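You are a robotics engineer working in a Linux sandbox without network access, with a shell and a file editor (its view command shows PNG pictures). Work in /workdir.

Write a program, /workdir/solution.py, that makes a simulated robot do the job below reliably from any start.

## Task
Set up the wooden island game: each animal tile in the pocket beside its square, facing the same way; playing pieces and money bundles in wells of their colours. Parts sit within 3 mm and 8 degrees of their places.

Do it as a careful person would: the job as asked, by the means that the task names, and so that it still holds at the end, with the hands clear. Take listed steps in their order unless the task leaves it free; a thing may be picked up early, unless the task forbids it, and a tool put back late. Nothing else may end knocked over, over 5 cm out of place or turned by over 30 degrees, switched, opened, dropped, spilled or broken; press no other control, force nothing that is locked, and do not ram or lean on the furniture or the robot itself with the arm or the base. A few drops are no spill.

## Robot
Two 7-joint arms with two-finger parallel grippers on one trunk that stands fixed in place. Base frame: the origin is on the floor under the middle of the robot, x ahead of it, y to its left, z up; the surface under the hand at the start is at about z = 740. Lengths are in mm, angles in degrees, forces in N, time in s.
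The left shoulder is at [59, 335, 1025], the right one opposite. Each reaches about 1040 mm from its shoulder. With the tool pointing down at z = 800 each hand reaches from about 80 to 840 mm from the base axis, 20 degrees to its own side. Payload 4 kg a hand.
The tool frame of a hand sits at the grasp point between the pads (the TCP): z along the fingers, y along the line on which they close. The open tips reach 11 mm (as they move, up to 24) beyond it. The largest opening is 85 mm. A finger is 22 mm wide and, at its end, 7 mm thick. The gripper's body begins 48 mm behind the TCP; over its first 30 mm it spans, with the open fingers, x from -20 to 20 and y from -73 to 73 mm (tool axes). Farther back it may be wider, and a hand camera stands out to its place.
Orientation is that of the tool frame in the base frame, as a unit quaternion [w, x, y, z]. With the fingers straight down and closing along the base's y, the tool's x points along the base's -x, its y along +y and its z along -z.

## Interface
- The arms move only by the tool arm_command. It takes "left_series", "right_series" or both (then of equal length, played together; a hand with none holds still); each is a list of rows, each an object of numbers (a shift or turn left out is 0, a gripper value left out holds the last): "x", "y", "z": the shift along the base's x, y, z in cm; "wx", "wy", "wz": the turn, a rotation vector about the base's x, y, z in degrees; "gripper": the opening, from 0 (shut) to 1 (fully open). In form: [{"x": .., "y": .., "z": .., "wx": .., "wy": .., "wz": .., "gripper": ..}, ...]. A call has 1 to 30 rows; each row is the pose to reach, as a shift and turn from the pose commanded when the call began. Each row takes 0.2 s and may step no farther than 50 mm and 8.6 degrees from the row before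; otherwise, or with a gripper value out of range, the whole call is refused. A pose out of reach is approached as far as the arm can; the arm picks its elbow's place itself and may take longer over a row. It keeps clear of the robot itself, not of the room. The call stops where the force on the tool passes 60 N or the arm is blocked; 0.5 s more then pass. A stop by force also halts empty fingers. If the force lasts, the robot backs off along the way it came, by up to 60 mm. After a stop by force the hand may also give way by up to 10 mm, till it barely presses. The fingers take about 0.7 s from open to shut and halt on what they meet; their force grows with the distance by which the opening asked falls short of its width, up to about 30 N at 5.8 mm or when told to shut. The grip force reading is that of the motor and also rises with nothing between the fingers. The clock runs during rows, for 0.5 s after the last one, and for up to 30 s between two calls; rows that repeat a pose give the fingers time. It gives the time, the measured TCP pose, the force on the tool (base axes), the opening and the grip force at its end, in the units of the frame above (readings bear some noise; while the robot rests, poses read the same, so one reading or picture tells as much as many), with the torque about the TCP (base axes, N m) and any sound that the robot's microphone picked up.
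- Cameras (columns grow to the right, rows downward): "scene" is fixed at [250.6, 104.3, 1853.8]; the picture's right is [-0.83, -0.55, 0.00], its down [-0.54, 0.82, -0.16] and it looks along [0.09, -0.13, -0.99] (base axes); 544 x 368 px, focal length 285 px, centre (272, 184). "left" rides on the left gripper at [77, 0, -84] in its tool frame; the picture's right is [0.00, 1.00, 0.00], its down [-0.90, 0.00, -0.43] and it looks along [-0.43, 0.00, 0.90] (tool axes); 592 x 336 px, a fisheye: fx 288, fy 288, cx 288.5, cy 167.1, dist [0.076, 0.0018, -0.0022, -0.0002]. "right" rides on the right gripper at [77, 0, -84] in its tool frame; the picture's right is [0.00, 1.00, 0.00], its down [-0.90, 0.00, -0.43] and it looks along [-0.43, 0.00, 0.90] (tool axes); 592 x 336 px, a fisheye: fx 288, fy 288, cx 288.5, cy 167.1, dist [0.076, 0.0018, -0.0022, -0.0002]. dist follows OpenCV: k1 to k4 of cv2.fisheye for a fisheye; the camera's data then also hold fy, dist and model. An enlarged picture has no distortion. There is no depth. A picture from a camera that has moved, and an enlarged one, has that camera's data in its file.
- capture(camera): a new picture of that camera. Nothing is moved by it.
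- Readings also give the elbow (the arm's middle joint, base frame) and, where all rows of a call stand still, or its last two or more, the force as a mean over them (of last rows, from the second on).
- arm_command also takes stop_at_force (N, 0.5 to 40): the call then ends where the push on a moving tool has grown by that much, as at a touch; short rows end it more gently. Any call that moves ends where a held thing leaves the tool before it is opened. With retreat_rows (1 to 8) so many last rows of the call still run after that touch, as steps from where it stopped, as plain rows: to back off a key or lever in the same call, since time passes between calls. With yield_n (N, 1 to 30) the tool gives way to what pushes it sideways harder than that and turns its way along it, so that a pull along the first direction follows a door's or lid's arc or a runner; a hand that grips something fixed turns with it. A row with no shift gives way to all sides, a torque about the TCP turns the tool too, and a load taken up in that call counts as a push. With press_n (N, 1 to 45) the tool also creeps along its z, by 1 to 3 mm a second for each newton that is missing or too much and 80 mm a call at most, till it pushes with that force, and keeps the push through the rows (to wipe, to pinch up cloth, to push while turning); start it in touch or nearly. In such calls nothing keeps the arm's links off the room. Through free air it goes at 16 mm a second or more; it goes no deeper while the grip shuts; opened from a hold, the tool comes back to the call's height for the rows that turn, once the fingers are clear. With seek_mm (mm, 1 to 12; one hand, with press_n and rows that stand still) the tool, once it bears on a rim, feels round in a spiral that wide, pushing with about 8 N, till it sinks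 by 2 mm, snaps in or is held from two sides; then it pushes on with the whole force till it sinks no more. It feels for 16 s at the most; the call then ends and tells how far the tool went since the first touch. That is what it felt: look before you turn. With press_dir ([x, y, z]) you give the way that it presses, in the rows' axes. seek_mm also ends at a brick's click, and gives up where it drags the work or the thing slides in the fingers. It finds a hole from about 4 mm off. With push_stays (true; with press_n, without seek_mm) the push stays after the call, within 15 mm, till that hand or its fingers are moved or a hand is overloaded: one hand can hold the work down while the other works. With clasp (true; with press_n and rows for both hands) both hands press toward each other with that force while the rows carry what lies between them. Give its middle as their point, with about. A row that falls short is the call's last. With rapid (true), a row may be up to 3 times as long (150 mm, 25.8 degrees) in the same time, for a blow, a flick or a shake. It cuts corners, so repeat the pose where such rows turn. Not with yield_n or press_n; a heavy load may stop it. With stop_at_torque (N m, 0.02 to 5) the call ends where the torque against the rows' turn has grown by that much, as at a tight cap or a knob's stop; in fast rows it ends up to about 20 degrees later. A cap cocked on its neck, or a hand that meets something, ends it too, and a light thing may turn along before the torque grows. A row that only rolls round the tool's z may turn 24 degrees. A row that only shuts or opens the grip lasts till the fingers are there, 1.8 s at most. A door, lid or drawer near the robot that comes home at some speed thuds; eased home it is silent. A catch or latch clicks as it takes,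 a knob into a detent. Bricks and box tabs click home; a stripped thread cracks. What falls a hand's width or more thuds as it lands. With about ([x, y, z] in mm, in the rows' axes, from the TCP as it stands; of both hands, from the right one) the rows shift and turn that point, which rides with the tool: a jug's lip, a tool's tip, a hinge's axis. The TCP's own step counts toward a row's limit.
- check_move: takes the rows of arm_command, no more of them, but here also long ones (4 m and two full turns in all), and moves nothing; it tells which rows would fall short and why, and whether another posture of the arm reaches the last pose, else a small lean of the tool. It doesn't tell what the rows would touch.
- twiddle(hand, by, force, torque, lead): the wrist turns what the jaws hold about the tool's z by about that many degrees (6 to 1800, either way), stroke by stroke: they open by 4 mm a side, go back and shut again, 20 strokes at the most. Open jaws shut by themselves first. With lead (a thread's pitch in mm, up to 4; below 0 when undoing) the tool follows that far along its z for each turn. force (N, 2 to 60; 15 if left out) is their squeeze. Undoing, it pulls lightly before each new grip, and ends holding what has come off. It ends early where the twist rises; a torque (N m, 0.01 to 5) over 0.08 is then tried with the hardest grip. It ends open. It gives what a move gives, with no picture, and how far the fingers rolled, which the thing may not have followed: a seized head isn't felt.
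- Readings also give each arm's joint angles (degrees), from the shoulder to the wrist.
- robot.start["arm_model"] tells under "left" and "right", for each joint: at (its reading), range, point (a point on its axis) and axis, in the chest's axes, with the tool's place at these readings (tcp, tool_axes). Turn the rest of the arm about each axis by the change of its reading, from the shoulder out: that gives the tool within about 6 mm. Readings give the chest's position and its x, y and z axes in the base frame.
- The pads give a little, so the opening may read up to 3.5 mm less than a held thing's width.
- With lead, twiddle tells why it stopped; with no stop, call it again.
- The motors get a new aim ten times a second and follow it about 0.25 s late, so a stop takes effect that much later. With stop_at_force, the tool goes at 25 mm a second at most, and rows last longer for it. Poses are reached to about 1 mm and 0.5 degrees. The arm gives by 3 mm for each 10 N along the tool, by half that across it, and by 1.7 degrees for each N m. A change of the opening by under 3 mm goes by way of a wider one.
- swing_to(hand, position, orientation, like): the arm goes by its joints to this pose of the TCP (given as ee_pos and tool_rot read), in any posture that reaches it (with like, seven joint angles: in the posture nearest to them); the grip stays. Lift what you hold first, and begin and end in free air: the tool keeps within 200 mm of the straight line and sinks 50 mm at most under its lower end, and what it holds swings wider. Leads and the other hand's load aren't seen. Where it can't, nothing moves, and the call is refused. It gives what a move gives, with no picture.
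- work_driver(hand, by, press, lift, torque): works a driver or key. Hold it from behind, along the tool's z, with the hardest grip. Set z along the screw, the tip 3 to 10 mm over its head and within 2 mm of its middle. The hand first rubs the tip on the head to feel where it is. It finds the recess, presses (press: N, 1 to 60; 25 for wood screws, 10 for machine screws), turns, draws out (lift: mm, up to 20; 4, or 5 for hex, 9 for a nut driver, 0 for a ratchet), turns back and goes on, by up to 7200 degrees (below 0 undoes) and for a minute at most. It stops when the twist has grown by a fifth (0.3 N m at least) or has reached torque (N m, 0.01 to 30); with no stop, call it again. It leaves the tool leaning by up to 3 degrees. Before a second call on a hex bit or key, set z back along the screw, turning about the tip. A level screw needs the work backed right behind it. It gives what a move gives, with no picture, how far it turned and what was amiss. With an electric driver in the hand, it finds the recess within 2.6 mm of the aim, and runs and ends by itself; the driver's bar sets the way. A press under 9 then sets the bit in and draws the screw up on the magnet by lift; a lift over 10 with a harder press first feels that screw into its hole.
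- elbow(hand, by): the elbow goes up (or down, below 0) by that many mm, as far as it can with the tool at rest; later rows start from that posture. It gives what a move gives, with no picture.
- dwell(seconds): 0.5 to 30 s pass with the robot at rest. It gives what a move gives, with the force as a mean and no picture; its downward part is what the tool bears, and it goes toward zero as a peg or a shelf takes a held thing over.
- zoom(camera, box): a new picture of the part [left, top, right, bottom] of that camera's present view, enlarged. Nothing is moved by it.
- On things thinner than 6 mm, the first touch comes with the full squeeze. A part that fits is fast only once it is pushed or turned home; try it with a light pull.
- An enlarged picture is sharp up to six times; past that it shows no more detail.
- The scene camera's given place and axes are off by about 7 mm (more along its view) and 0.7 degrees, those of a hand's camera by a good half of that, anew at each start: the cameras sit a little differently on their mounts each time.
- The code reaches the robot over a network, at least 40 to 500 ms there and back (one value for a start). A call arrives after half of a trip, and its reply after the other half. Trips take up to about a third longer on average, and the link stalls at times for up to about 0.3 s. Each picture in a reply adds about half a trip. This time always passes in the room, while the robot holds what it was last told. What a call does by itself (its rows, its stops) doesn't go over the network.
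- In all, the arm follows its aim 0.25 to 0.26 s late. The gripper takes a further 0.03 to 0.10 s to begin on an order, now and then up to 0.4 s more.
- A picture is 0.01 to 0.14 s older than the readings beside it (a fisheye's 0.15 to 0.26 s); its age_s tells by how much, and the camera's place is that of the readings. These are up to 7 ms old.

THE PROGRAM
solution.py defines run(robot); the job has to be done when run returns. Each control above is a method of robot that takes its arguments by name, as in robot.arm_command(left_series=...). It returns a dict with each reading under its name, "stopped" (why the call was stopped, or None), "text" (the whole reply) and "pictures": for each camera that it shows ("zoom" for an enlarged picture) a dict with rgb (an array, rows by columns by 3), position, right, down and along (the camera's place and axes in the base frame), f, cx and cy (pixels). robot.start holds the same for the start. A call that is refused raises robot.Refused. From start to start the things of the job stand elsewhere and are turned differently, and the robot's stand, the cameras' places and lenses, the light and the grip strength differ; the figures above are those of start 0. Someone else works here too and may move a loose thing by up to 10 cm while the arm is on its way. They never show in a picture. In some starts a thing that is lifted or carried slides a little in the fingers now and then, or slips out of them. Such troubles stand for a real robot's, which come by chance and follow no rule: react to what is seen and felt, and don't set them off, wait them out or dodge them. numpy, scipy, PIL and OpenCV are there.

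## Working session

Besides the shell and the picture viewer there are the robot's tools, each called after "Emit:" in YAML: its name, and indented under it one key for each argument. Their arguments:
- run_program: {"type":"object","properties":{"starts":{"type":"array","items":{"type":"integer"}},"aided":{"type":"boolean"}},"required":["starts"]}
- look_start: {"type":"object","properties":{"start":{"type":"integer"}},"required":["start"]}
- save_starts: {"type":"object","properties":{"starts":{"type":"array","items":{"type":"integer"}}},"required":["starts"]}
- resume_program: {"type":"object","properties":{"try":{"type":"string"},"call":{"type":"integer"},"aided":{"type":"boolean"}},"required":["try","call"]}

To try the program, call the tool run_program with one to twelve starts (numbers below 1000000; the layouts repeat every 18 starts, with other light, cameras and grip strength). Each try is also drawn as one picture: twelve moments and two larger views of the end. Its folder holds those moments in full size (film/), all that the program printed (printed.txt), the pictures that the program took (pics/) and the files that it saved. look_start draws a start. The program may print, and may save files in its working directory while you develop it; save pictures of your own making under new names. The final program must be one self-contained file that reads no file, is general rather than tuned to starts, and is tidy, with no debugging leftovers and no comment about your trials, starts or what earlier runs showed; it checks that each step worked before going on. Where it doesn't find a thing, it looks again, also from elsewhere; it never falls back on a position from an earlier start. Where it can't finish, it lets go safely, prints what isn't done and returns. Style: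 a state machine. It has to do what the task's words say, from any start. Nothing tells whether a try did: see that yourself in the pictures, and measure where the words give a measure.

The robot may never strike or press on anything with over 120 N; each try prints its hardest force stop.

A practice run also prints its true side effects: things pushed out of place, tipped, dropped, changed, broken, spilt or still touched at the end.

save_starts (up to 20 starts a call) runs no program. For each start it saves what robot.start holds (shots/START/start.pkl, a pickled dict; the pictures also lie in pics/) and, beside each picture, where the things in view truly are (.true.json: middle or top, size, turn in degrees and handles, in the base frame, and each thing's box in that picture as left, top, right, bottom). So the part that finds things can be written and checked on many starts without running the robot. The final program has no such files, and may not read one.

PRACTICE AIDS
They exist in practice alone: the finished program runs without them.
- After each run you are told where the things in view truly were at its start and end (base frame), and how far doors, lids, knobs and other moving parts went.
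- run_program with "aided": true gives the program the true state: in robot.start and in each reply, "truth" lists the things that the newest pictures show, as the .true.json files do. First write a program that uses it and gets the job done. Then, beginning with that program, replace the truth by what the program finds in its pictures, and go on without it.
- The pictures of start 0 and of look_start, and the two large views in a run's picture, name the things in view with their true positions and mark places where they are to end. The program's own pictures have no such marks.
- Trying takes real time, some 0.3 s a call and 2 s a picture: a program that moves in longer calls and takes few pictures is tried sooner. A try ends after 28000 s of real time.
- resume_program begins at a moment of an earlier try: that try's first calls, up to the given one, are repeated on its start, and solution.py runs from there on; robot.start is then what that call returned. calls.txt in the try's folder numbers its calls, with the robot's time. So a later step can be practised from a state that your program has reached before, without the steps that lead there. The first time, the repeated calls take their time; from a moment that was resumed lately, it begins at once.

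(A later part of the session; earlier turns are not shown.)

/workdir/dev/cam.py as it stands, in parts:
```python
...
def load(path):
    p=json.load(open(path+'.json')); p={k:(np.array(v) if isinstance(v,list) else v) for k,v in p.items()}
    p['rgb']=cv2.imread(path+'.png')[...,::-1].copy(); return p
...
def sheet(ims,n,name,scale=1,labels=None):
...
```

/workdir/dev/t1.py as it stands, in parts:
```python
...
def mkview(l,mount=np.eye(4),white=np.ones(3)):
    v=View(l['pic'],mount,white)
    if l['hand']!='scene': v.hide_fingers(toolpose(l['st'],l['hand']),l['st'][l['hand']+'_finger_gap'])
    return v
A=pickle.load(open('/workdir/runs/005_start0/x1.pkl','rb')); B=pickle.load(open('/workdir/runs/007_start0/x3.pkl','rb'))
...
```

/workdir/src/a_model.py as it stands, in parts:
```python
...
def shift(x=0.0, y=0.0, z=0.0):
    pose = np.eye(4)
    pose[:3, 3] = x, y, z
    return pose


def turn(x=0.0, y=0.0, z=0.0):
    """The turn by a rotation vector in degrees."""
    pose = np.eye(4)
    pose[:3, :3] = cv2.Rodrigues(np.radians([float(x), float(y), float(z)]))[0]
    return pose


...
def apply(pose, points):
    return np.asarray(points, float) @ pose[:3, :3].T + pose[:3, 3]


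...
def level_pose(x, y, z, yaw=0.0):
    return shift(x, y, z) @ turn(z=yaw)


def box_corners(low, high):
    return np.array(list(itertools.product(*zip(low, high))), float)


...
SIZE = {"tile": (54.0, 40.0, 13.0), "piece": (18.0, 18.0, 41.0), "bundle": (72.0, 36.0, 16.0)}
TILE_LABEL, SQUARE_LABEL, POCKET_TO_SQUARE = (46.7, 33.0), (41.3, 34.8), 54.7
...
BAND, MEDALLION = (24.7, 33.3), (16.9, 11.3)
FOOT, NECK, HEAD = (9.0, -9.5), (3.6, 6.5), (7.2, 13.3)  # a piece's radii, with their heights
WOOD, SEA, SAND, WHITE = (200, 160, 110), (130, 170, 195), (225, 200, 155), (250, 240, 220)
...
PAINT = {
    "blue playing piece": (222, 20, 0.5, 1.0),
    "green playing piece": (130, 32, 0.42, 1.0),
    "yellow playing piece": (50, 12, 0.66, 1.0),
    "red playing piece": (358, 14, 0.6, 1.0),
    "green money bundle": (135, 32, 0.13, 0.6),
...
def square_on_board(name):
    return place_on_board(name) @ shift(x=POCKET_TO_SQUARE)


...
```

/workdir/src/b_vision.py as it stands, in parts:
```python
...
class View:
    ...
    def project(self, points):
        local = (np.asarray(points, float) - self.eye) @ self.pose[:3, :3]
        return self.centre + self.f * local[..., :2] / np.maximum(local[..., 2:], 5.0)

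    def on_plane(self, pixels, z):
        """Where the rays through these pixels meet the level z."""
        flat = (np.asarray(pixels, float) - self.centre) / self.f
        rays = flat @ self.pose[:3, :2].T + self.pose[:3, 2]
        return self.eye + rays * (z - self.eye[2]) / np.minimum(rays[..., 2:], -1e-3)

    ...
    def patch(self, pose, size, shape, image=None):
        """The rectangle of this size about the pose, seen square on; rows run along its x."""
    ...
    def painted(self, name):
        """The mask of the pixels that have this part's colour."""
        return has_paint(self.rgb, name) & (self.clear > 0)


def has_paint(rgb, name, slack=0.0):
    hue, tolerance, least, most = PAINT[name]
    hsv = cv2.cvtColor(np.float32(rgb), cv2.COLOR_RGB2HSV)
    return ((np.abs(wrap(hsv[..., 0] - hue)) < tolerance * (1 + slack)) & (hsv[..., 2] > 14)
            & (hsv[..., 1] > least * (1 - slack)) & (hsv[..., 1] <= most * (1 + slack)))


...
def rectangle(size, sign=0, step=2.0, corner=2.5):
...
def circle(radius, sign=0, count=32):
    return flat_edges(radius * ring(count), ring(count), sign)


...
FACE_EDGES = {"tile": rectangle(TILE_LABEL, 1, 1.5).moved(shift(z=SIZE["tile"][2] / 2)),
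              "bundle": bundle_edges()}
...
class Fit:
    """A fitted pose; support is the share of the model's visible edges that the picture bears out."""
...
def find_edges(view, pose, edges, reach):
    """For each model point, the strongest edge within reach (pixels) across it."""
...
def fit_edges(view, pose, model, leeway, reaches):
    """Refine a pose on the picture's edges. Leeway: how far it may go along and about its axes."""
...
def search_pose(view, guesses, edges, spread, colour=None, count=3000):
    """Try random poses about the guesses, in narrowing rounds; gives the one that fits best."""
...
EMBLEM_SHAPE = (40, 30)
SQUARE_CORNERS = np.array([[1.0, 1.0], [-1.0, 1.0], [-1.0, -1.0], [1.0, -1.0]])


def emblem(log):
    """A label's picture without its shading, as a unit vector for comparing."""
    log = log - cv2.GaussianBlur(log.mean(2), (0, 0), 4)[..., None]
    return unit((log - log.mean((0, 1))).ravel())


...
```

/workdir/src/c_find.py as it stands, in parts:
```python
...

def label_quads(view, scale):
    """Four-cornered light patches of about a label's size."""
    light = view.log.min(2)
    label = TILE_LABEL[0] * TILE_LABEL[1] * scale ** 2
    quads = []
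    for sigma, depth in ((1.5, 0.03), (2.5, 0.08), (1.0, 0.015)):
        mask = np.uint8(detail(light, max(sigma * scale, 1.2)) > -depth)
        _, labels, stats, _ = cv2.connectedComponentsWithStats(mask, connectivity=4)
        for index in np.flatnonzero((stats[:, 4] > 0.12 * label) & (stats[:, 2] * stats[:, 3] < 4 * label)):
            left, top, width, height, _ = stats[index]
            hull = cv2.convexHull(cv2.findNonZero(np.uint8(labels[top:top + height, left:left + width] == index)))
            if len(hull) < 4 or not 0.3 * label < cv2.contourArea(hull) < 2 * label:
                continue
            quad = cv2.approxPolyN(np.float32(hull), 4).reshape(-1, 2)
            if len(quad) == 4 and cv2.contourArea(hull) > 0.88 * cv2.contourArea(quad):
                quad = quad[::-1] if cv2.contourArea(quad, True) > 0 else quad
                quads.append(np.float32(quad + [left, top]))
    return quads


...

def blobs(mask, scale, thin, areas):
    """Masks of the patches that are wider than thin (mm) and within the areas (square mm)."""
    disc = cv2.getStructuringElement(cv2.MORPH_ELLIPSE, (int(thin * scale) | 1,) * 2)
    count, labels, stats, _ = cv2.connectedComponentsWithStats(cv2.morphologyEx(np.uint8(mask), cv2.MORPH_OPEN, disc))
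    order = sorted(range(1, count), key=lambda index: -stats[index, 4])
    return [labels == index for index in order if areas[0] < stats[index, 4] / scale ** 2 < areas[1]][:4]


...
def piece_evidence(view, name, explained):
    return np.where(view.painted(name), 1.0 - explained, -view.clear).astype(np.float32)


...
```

View /tmp/a.png

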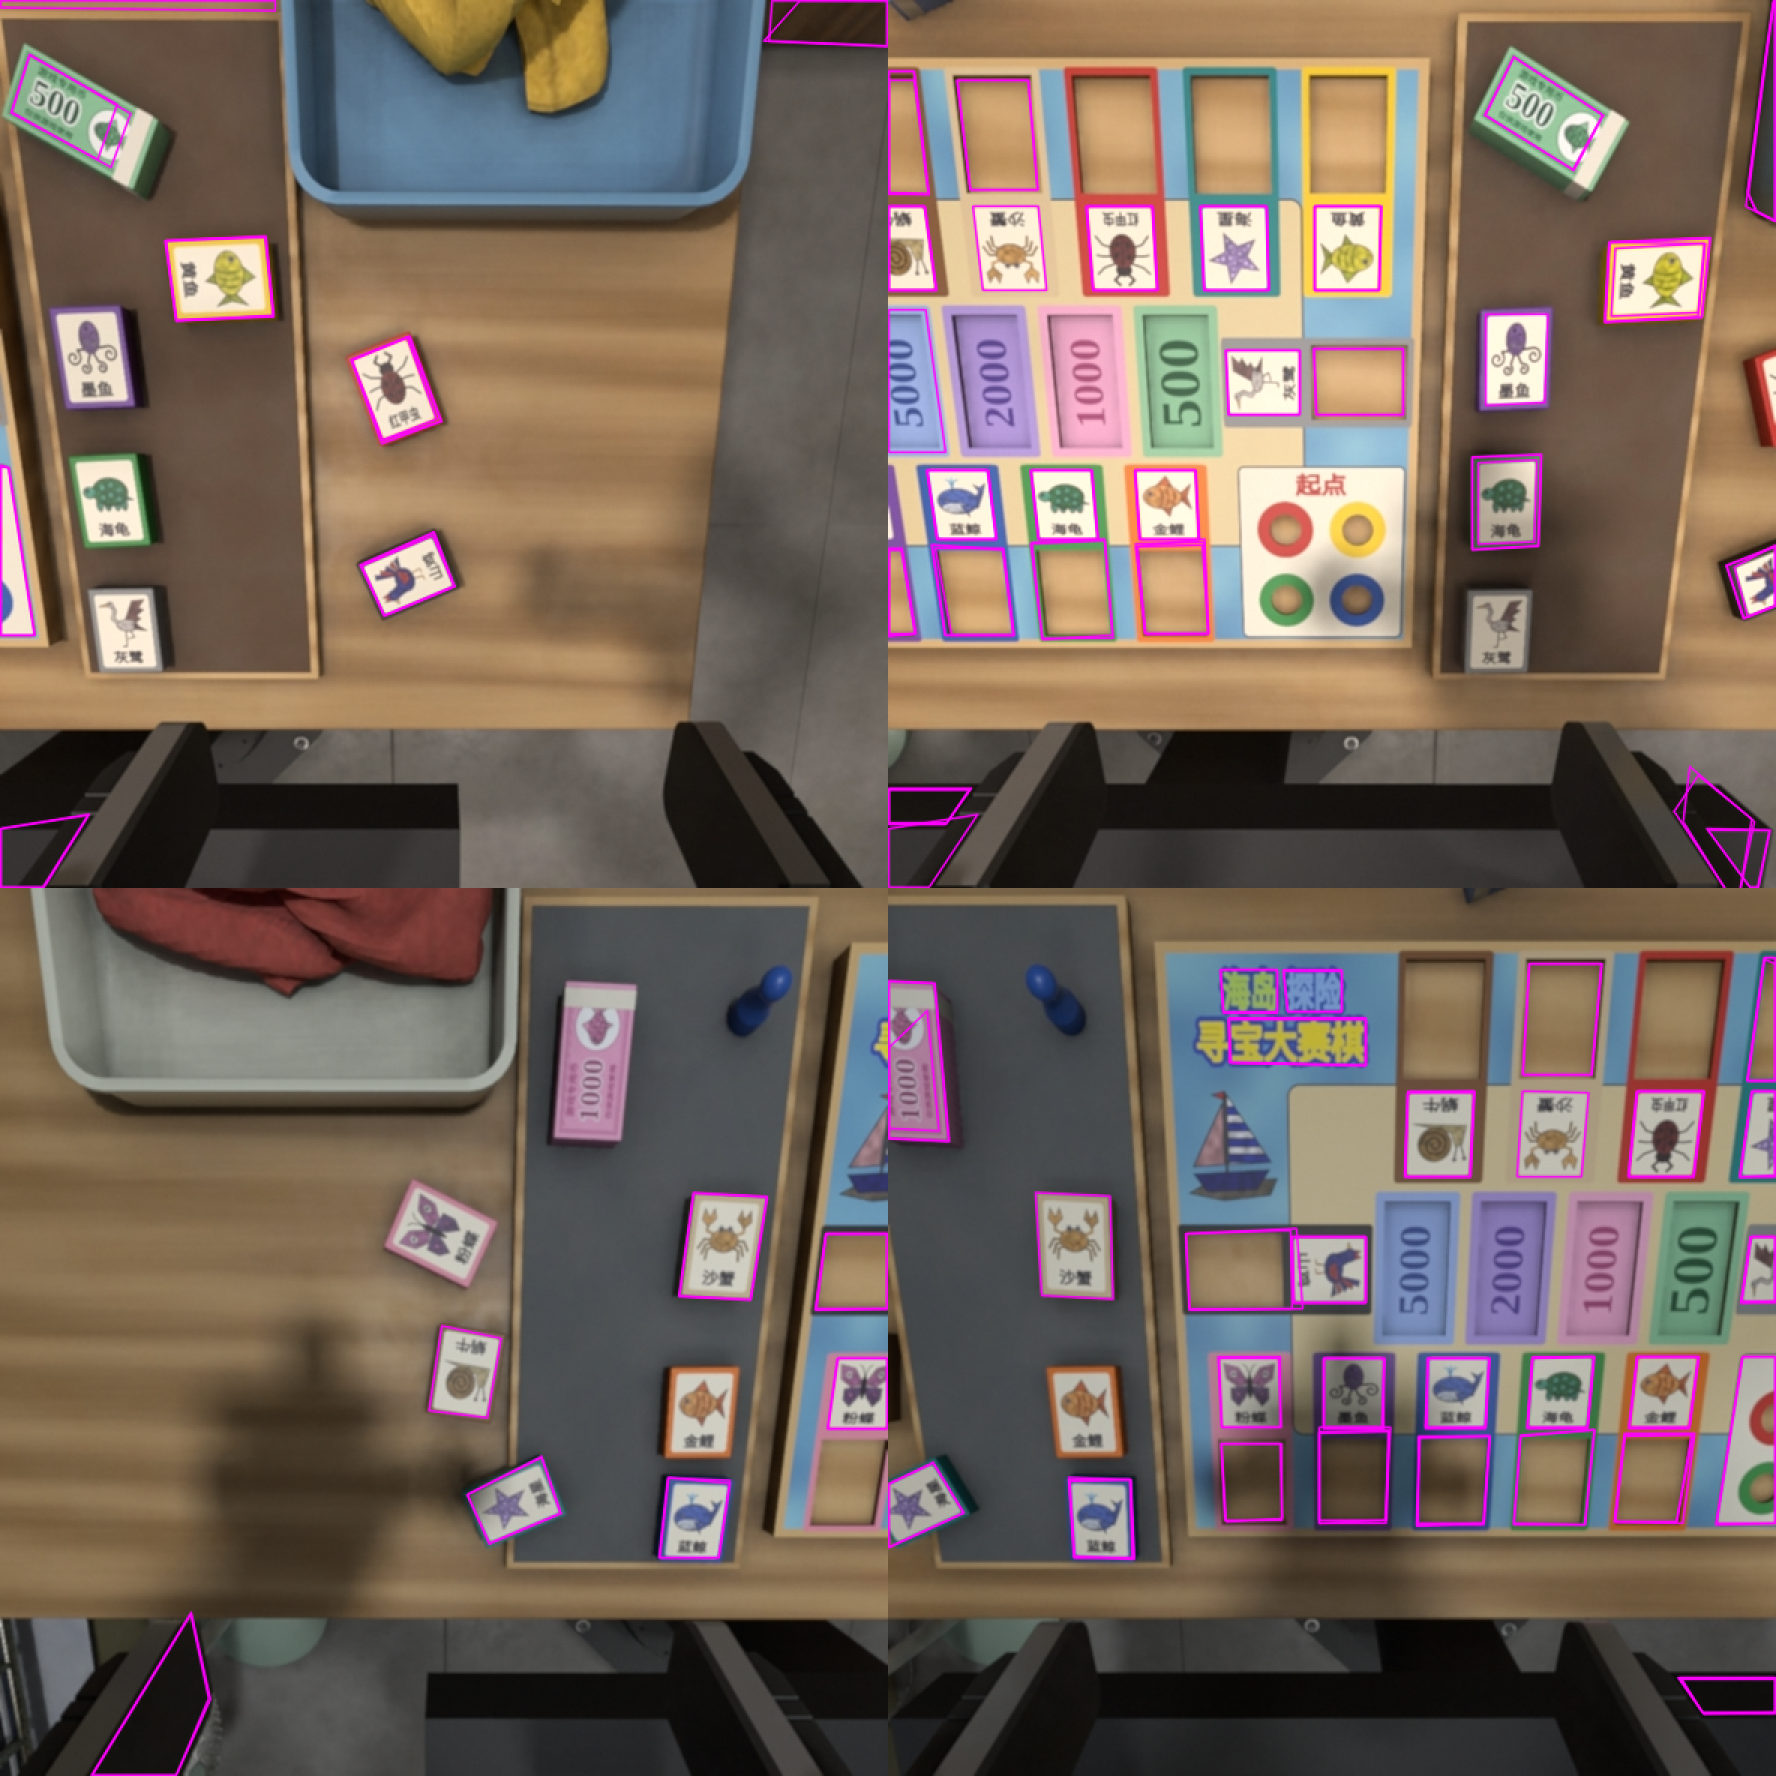

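View /tmp/b.png

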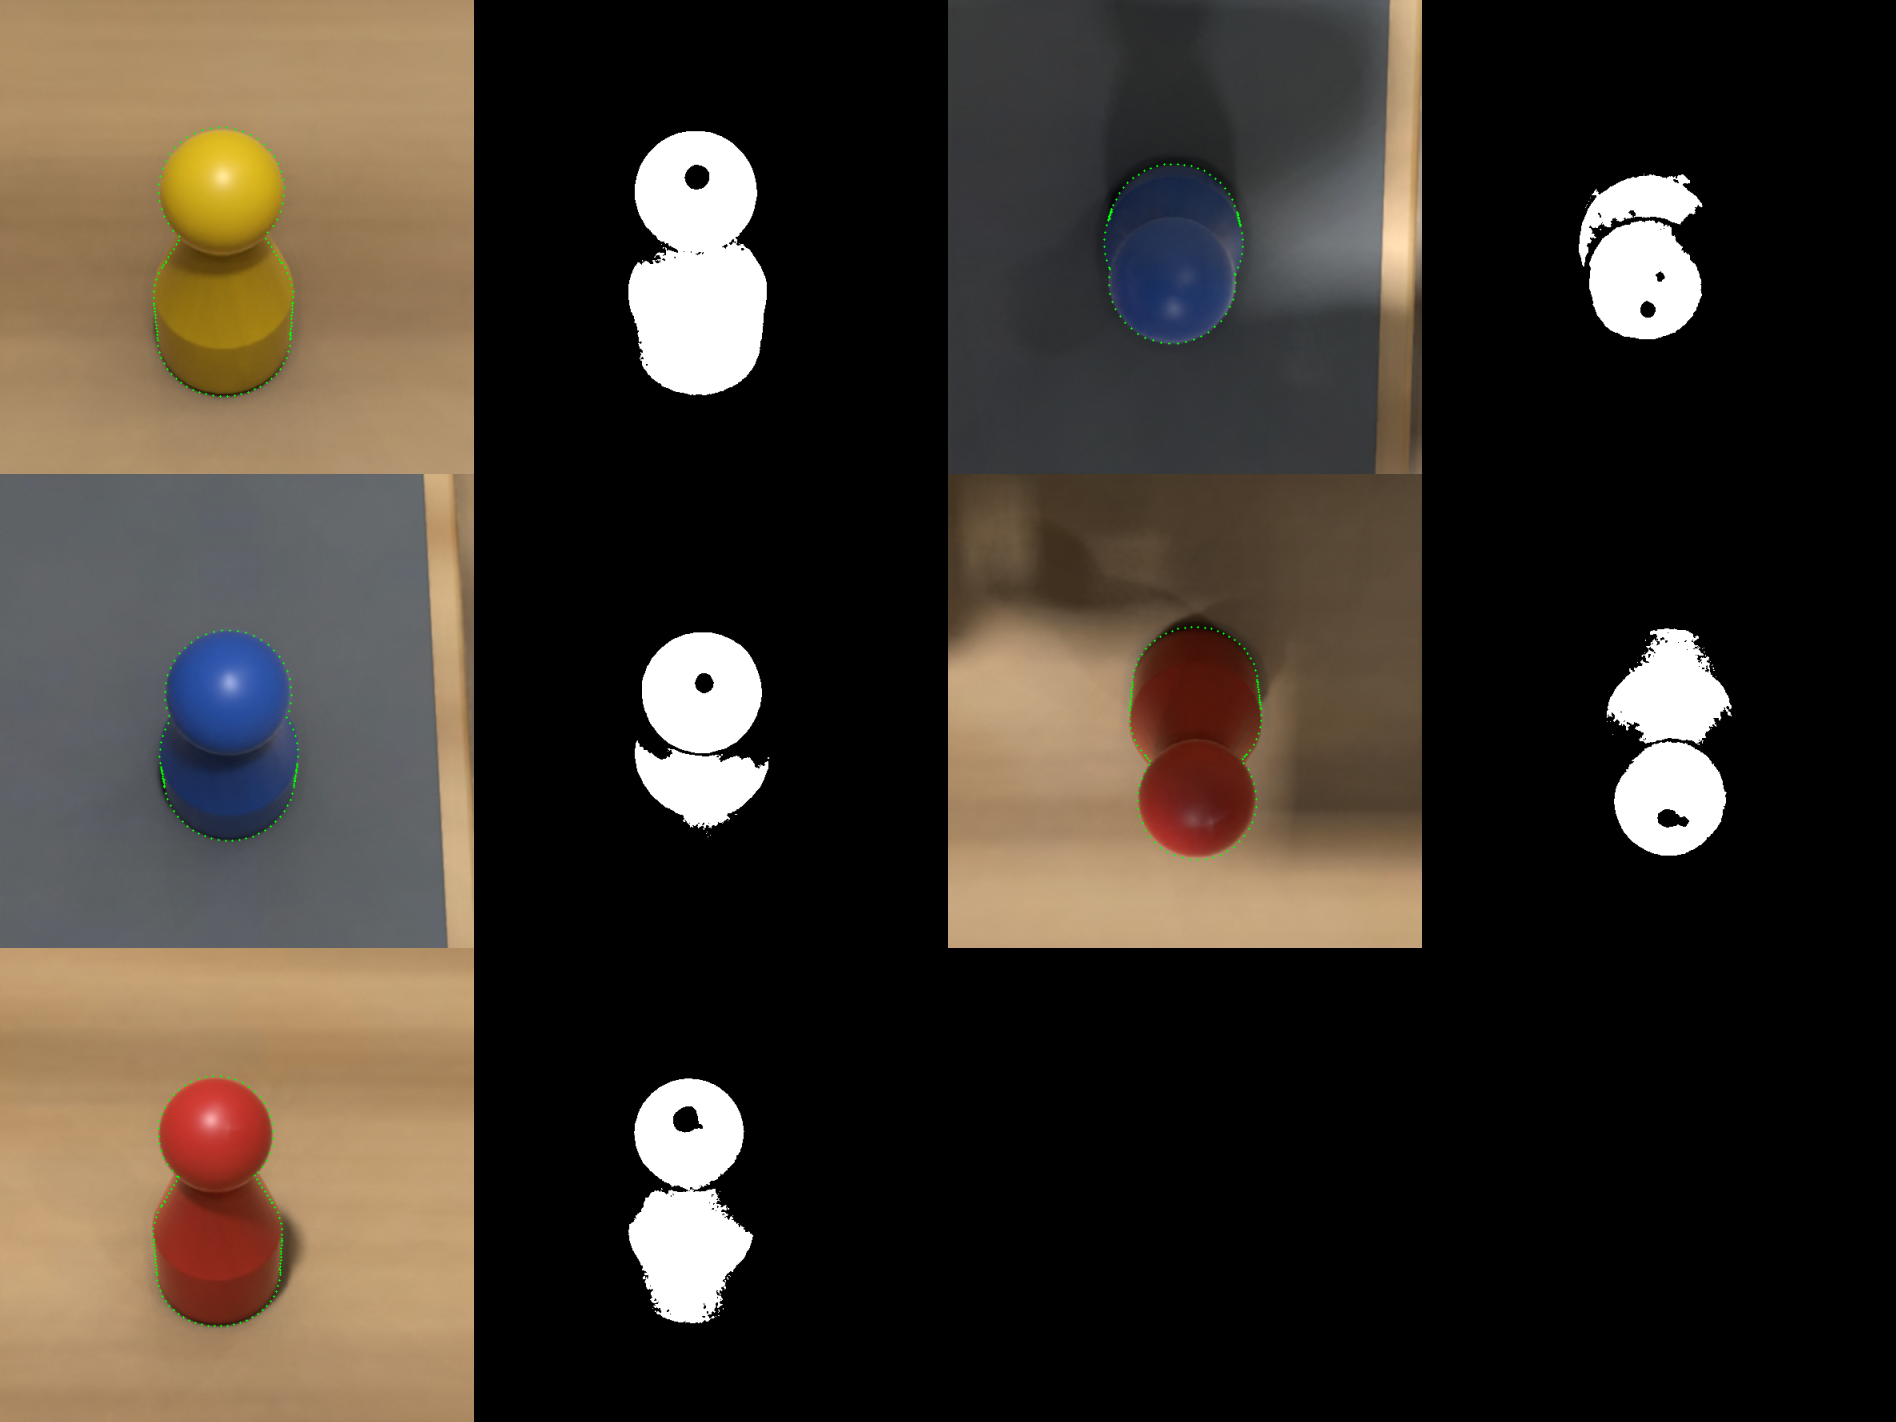

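```bash
cd /workdir; python3 - <<'E'
s=open('src/c_find.py').read()
a=s.index('def label_quads'); b=s.index('def blobs')
new='''def label_spots(view, emblems, height):
    """Level poses at this height where the view looks like one of the emblems."""
    scale, shape = 0.4, (20, 14)
    corners = view.on_plane(box_corners((0, 0), view.clear.shape[::-1]), height)
    middle = shift(*view.on_plane(np.array(view.clear.shape[::-1]) / 2, height))
    side = int(2 * scale * min(400.0, np.linalg.norm(corners - middle[:3, 3], axis=1).max()))
    size, centre = np.full(2, side / scale), np.full(2, (side - 1) / 2)
    area = view.patch(middle, size, (side, side))
    area = area - cv2.GaussianBlur(area.mean(2), (0, 0), 2)[..., None]
    seen = cv2.erode(view.patch(middle, size, (side, side), view.clear), np.ones((7, 7))) > 0.99
    templates = [cv2.resize(known.reshape(*EMBLEM_SHAPE, 3), shape[::-1], interpolation=cv2.INTER_AREA)
                 for known in emblems.values()]
    best, yaws = np.zeros((side, side), np.float32), np.zeros((side, side))
    for yaw in range(0, 360, 15):
        warp = cv2.getRotationMatrix2D(centre, -yaw, 1)
        turned = cv2.warpAffine(area, warp, (side, side))
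        scores = np.max([cv2.matchTemplate(turned, template, cv2.TM_CCOEFF_NORMED) for template in templates], 0)
        warp[:, 2] -= (np.array(shape[::-1]) - 1) / 2
        scores = seen * cv2.warpAffine(scores, warp, (side, side), flags=cv2.INTER_LINEAR | cv2.WARP_INVERSE_MAP)
        yaws[scores > best] = yaw
        best = np.maximum(best, scores)
    peaks = np.argwhere((best >= cv2.dilate(best, np.ones((13, 13)))) & (best > 0.5))
    return [middle @ level_pose(*(peak - centre) / scale, 0.0, yaws[tuple(peak)])
            for peak in sorted(peaks, key=lambda peak: -best[tuple(peak)])]


def name_tile(view, pose, emblems):
    """The animal that a label shows, the tile's pose with its picture upright, and the likeness."""
    seen = emblem(view.patch(pose @ shift(z=SIZE["tile"][2] / 2), np.array(TILE_LABEL) * 1.08, EMBLEM_SHAPE))
    reverse = seen.reshape(*EMBLEM_SHAPE, 3)[::-1, ::-1].ravel()
    likeness, name, yaw = max((float(known @ way), name, yaw) for name, known in emblems.items()
                              for way, yaw in ((seen, 0), (reverse, 180)))
    return name, pose @ turn(z=yaw), likeness


def fit_tile(view, guesses, spread):
    """A face-up tile near one of the guesses, or None."""
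    pose = search_pose(view, guesses, FACE_EDGES["tile"], spread)
    fit = fit_edges(view, pose, FACE_EDGES["tile"], (9, 9, 9, 12, 12, 12), (1.2, 0.8, 0.5))
    return fit if fit.support > 0.7 and fit.seen > 0.6 else None


def find_tiles(view, emblems, board, height):
    """The face-up tiles in a view, by name. They are looked for with their faces near this height."""
    squares = view.on_plane(view.project([(board @ square_on_board(name))[:3, 3] for name in emblems]), height)
    spots = [spot for spot in label_spots(view, emblems, height)
             if np.linalg.norm(squares - spot[:3, 3], axis=1).min() > 12]
    found = {}
    for spot in spots[:16]:
        pixel = view.project(spot[:3, 3])
        guesses = [shift(*view.on_plane(pixel, height + rise) - spot[:3, 3]) @ spot @ shift(z=-SIZE["tile"][2] / 2)
                   for rise in (-6, -2, 2, 6, 12)]
        fit = fit_tile(view, guesses, (1.3, 1.3, 1.5, 8, 8, 5))
        if fit:
            name, fit.pose, likeness = name_tile(view, fit.pose, emblems)
            fit.support *= likeness
            if likeness > 0.78 and fit.support > found.get(name, Fit(None)).support:
                found[name] = fit
    return found


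'''
s=s[:a]+new+s[b:]
s=s.replace('''    return np.where(view.painted(name), 1.0 - explained, -view.clear).astype(np.float32)''','''    doubtful = has_paint(view.rgb, name, 0.3)
    return np.float32(np.where(view.painted(name), 1.0 - explained, view.clear * (0.7 * doubtful - 1)))''')
open('src/c_find.py','w').write(s)
s=open('src/a_model.py').read()
s=s.replace('(9.0, -9.5), (3.6, 6.5)','(9.0, -9.2), (4.3, 6.5)')
s=s.replace('(222, 20, 0.5, 1.0)','(222, 20, 0.38, 1.0)').replace('(130, 32, 0.42, 1.0)','(125, 38, 0.35, 1.0)').replace('(50, 12, 0.66, 1.0)','(49, 11, 0.64, 1.0)').replace('(358, 14, 0.6, 1.0)','(1, 15, 0.56, 1.0)')
open('src/a_model.py','w').write(s)
s=open('src/b_vision.py').read()
s=s.replace("SQUARE_CORNERS = np.array([[1.0, 1.0], [-1.0, 1.0], [-1.0, -1.0], [1.0, -1.0]])\n","")
open('src/b_vision.py','w').write(s)
E
cd dev; python3 t3.py
cat > t6.py <<'E'
from t1 import *
from scipy.optimize import minimize
M,b,em=pickle.load(open('cal1.pkl','rb'))
def fitbin(V,x0):
    x=np.array(x0,float)
    for reach in (12,8,5,3,2,2):
        def model(x): return rectangle(x0[4:6],0,6,30), level_pose(*x[:4])@np.diag([x[4]/x0[4],x[5]/x0[5],1,1])
        e,P=model(x); D=[find_edges(v,P,e,reach) for v in V]
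        def err(x):
            e,P=model(x)
            return np.concatenate([(np.sum(ac*v.project(apply(P,e.points)),1)-tg)[fo] for v,(tg,ac,fo,vi) in zip(V,D)])
        r=least_squares(err,x,loss='cauchy'); x=r.x
    print(x,np.median(abs(r.fun)),len(r.fun)); return x
ims=[]
for V,y in (([mkview(l,*M['right']) for l in (B[4],B[5],B[7],A[28],A[29],A[30])],-505),([mkview(l,*M['left']) for l in (B[8],B[9])],523)):
    for z in (795,805,815): x=fitbin(V,[685,y,z,0,300,210])
    for v in V:
        im=np.uint8(v.rgb.clip(0,255))
        for p in v.project(apply(level_pose(*x[:4]),rectangle(x[4:6],0,6).points)): cv2.circle(im,np.int32(p+.5),1,(0,255,0),-1)
        ims.append(im)
sheet(ims,4,'/tmp/b.png',0.8)
E
python3 t6.py
```

```text
0.9236593059936908
0.9432314410480349
0.8728813559322034
None
[ 2.01 -3.81  4.83 -0.22  0.   -0.05]
[1.   1.01 1.  ] [1.05 1.   0.95]
12
B 4 survey 11.0 1.3 0.5
    red beetle tile [ 460.37 -422.23  750.04] yaw 20.4 tilt 13.5 sup 0.97 seen 1.00 (array([ 1.37, -0.23,  4.04]), -0.6)
    black hen tile [ 350.26 -429.59  753.02] yaw 113.5 tilt 2.2 sup 0.99 seen 1.00 (array([ 2.26, -1.59,  7.02]), 0.5)
    yellow fish tile [ 516.18 -328.91  756.44] yaw -87.7 tilt 0.6 sup 0.99 seen 1.00 (array([ 0.18, -0.91,  1.44]), 0.3)
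    green money bundle [ 591.83 -263.25  755.82] yaw -117.7 tilt 0.7 sup 0.99 seen 0.97 None
B 5 survey 9.2 2.4 0.7
    green money bundle [ 591.57 -265.25  759.58] yaw -117.3 tilt 1.1 sup 1.00 seen 0.61 None
    purple money bundle [ 750.67 -275.8   744.63] yaw 73.1 tilt 1.5 sup 1.00 seen 1.00 None
B 6 survey 10.9 1.3 0.3
    yellow fish tile [ 515.42 -326.62  758.45] yaw -87.6 tilt 0.5 sup 0.99 seen 1.00 (array([-0.58,  1.38,  3.45]), 0.4)
    green turtle tile [ 395.44 -253.01  757.17] yaw 2.5 tilt 1.1 sup 0.97 seen 1.00 (array([ 0.44, -0.01,  2.17]), -0.5)
    green money bundle [ 591.13 -263.25  756.64] yaw -117.5 tilt 0.3 sup 0.99 seen 1.00 None
B 7 survey 9.1 6.0 0.5
    green money bundle [ 591.84 -262.84  759.35] yaw -117.6 tilt 0.9 sup 1.00 seen 0.76 None
    purple money bundle [ 749.99 -277.04  748.21] yaw 73.0 tilt 0.5 sup 1.00 seen 1.00 None
    blue money bundle [676.78  48.46 748.65] yaw 109.7 tilt 0.2 sup 1.00 seen 1.00 None
    red playing piece [ 703.2 -105.   760.5] yaw 0.0 tilt 0.0 sup 0.70 seen 1.00 (array([ 0.2, -1. ,  0.5]), -144.0)
B 8 survey 11.3 2.3 1.0
    pink moth tile [483.08 450.86 747.99] yaw 64.6 tilt 1.1 sup 0.97 seen 1.00 (array([ 0.08, -0.14,  1.99]), -0.4)
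    brown snail tile [404.03 436.89 754.69] yaw 170.8 tilt 13.3 sup 0.98 seen 1.00 (array([0.03, 0.89, 8.69]), -0.2)
    orange carp tile [382.32 296.07 756.03] yaw 0.3 tilt 1.2 sup 0.98 seen 1.00 (array([0.32, 0.07, 1.03]), 0.3)
    pink money bundle [564.52 371.14 757.97] yaw -2.6 tilt 0.9 sup 0.95 seen 1.00 None
    blue playing piece [591.92 289.53 769.5 ] yaw -0.0 tilt 0.0 sup 0.68 seen 1.00 (array([-0.08,  0.53,  0.5 ]), -97.0)
B 9 survey 7.3 1.1 0.5
    pink money bundle [566.08 370.84 758.74] yaw -2.3 tilt 1.3 sup 0.90 seen 1.00 None
    blue playing piece [592.85 288.98 769.5 ] yaw -0.0 tilt 0.0 sup 0.79 seen 0.92 (array([ 0.85, -0.02,  0.5 ]), -97.0)
    yellow playing piece [750.11 255.16 760.5 ] yaw -0.0 tilt 0.0 sup 0.66 seen 1.00 (array([0.11, 0.16, 0.5 ]), 173.0)
B 10 survey 9.7 1.1 0.2
    orange carp tile [382.67 293.76 758.83] yaw 0.3 tilt 0.4 sup 0.97 seen 1.00 (array([ 0.67, -2.24,  3.83]), 0.3)
    blue whale tile [316.28 290.95 758.62] yaw -2.1 tilt 1.1 sup 0.97 seen 1.00 (array([ 1.28, -2.05,  3.62]), -0.1)
    blue playing piece [592.57 288.61 769.5 ] yaw 0.0 tilt 0.0 sup 0.80 seen 1.00 (array([ 0.57, -0.39,  0.5 ]), -97.0)
B 11 survey 7.3 2.4 0.7
    blue money bundle [676.95  49.16 746.84] yaw 109.6 tilt 0.8 sup 1.00 seen 1.00 None
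    blue playing piece [592.67 288.3  769.5 ] yaw 0.0 tilt 0.0 sup 0.73 seen 0.98 (array([ 0.67, -0.7 ,  0.5 ]), -97.0)
    yellow playing piece [750.38 254.13 760.5 ] yaw 0.0 tilt 0.0 sup 0.69 seen 1.00 (array([ 0.38, -0.87,  0.5 ]), 173.0)
    red playing piece [ 703.96 -104.98  760.5 ] yaw 0.0 tilt 0.0 sup 0.67 seen 0.90 (array([ 0.96, -0.98,  0.5 ]), -144.0)
B 12 tile 1.2 0.4 0.1
    blue whale tile [314.8  292.76 755.06] yaw -2.1 tilt 0.1 sup 0.94 seen 1.00 (array([-0.2 , -0.24,  0.06]), -0.1)
B 13 tile 1.1 0.4 0.3
    orange carp tile [381.82 295.75 754.96] yaw 0.4 tilt 0.1 sup 0.95 seen 1.00 (array([-0.18, -0.25, -0.04]), 0.4)
B 14 tile 1.1 0.4 0.2
B 15 tile 1.1 0.4 0.1
B 16 tile 1.1 0.5 0.2
    teal starfish tile [326.03 405.94 754.89] yaw 114.3 tilt 0.1 sup 0.97 seen 1.00 (array([ 0.03, -0.06, -0.11]), 0.3)
B 17 bundle 0.6 1.5 0.2
    pink money bundle [564.88 371.33 755.69] yaw -2.4 tilt 0.4 sup 0.96 seen 1.00 None
B 18 bundle 0.6 1.6 0.1
    pink money bundle [565.31 370.44 755.76] yaw -2.6 tilt 0.2 sup 0.94 seen 1.00 None
B 19 piece 0.4 0.8 0.5
    yellow playing piece [750.6  254.71 760.43] yaw -0.0 tilt 0.1 sup 0.83 seen 1.00 (array([ 0.6 , -0.29,  0.43]), 173.0)
B 20 piece 0.3 0.7 0.4
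    blue playing piece [592.52 288.51 769.45] yaw 0.0 tilt 0.3 sup 0.94 seen 1.00 (array([ 0.52, -0.49,  0.45]), -97.0)
B 21 piece 0.3 0.9 0.4
    blue playing piece [592.63 288.56 769.38] yaw -0.0 tilt 0.3 sup 0.88 seen 1.00 (array([ 0.63, -0.44,  0.38]), -97.0)
A 0 cal 7.6 0.0 0.2
A 1 cal 3.0 1.3 0.2
A 2 cal 3.0 1.2 0.2
    blue money bundle [677.06  49.16 746.89] yaw 109.8 tilt 0.4 sup 0.97 seen 0.81 None
A 3 cal 3.2 1.2 0.1
    blue money bundle [677.15  49.38 747.3 ] yaw 109.8 tilt 0.4 sup 0.97 seen 1.00 None
A 20 bundle 0.5 1.3 0.2
    blue money bundle [676.97  49.5  746.97] yaw 109.6 tilt 0.4 sup 0.95 seen 1.00 None
A 21 bundle 0.6 1.3 0.2
    blue money bundle [677.03  49.53 747.29] yaw 110.0 tilt 0.4 sup 0.89 seen 1.00 None
A 22 piece 0.3 0.7 0.4
    red playing piece [ 703.39 -104.17  760.47] yaw -0.0 tilt 0.0 sup 0.80 seen 1.00 (array([ 0.39, -0.17,  0.47]), -144.0)
A 23 piece 0.3 0.6 0.3
    red playing piece [ 703.24 -104.52  760.43] yaw 0.0 tilt 0.1 sup 0.78 seen 1.00 (array([ 0.24, -0.52,  0.43]), -144.0)
A 24 bundle 1.1 1.3 0.1
    green money bundle [ 591.56 -263.61  755.95] yaw -117.6 tilt 0.3 sup 0.97 seen 0.96 None
A 25 tile 0.4 0.3 0.1
A 26 tile 1.2 0.4 0.2
    green turtle tile [ 395.31 -253.78  755.15] yaw 2.6 tilt 0.1 sup 0.93 seen 1.00 (array([ 0.31, -0.78,  0.15]), -0.4)
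A 27 tray 1.8 0.2 0.1
    green turtle tile [ 395.03 -254.02  755.44] yaw 2.5 tilt 0.3 sup 0.95 seen 1.00 (array([ 0.03, -1.02,  0.44]), -0.5)
A 28 bin 9.7 2.1 0.3
    red beetle tile [ 458.51 -422.88  750.53] yaw 20.5 tilt 15.6 sup 0.97 seen 1.00 (array([-0.49, -0.88,  4.53]), -0.5)
    black hen tile [ 349.75 -428.86  749.62] yaw 113.2 tilt 1.0 sup 0.99 seen 1.00 (array([ 1.75, -0.86,  3.62]), 0.2)
    yellow fish tile [ 516.14 -328.83  756.32] yaw -87.8 tilt 1.6 sup 0.98 seen 1.00 (array([ 0.14, -0.83,  1.32]), 0.2)
    green money bundle [ 590.95 -263.96  757.06] yaw -117.7 tilt 0.7 sup 1.00 seen 1.00 None
A 29 bin 7.9 2.1 1.0
    yellow fish tile [ 516.26 -328.15  756.05] yaw -87.5 tilt 1.1 sup 0.99 seen 1.00 (array([ 0.26, -0.15,  1.05]), 0.5)
    green money bundle [ 591.06 -263.51  757.81] yaw -117.4 tilt 2.1 sup 1.00 seen 1.00 None
    purple money bundle [ 749.57 -276.91  748.12] yaw 72.9 tilt 0.2 sup 1.00 seen 1.00 None
    red playing piece [ 702.91 -104.62  760.5 ] yaw 0.0 tilt 0.0 sup 0.69 seen 1.00 (array([-0.09, -0.62,  0.5 ]), -144.0)
A 30 bin 7.6 0.1 0.9
[ 694.81 -504.76  785.41    0.    299.48  212.31] 0.3074144040630813 308
[ 697.96 -504.74  785.07    0.04  305.68  212.37] 0.28007204981960854 301
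[ 685.41 -500.33  813.1    -0.01  299.81  210.22] 0.22583055631395155 216
[689.41 521.67 797.19  -0.05 310.52 214.35] 0.10595622445104169 174
[688.28 522.4  807.21  -0.03 301.78 213.84] 0.1165358639640175 168
[688.27 522.39 807.22  -0.03 301.77 213.83] 0.11655987007971191 168
```

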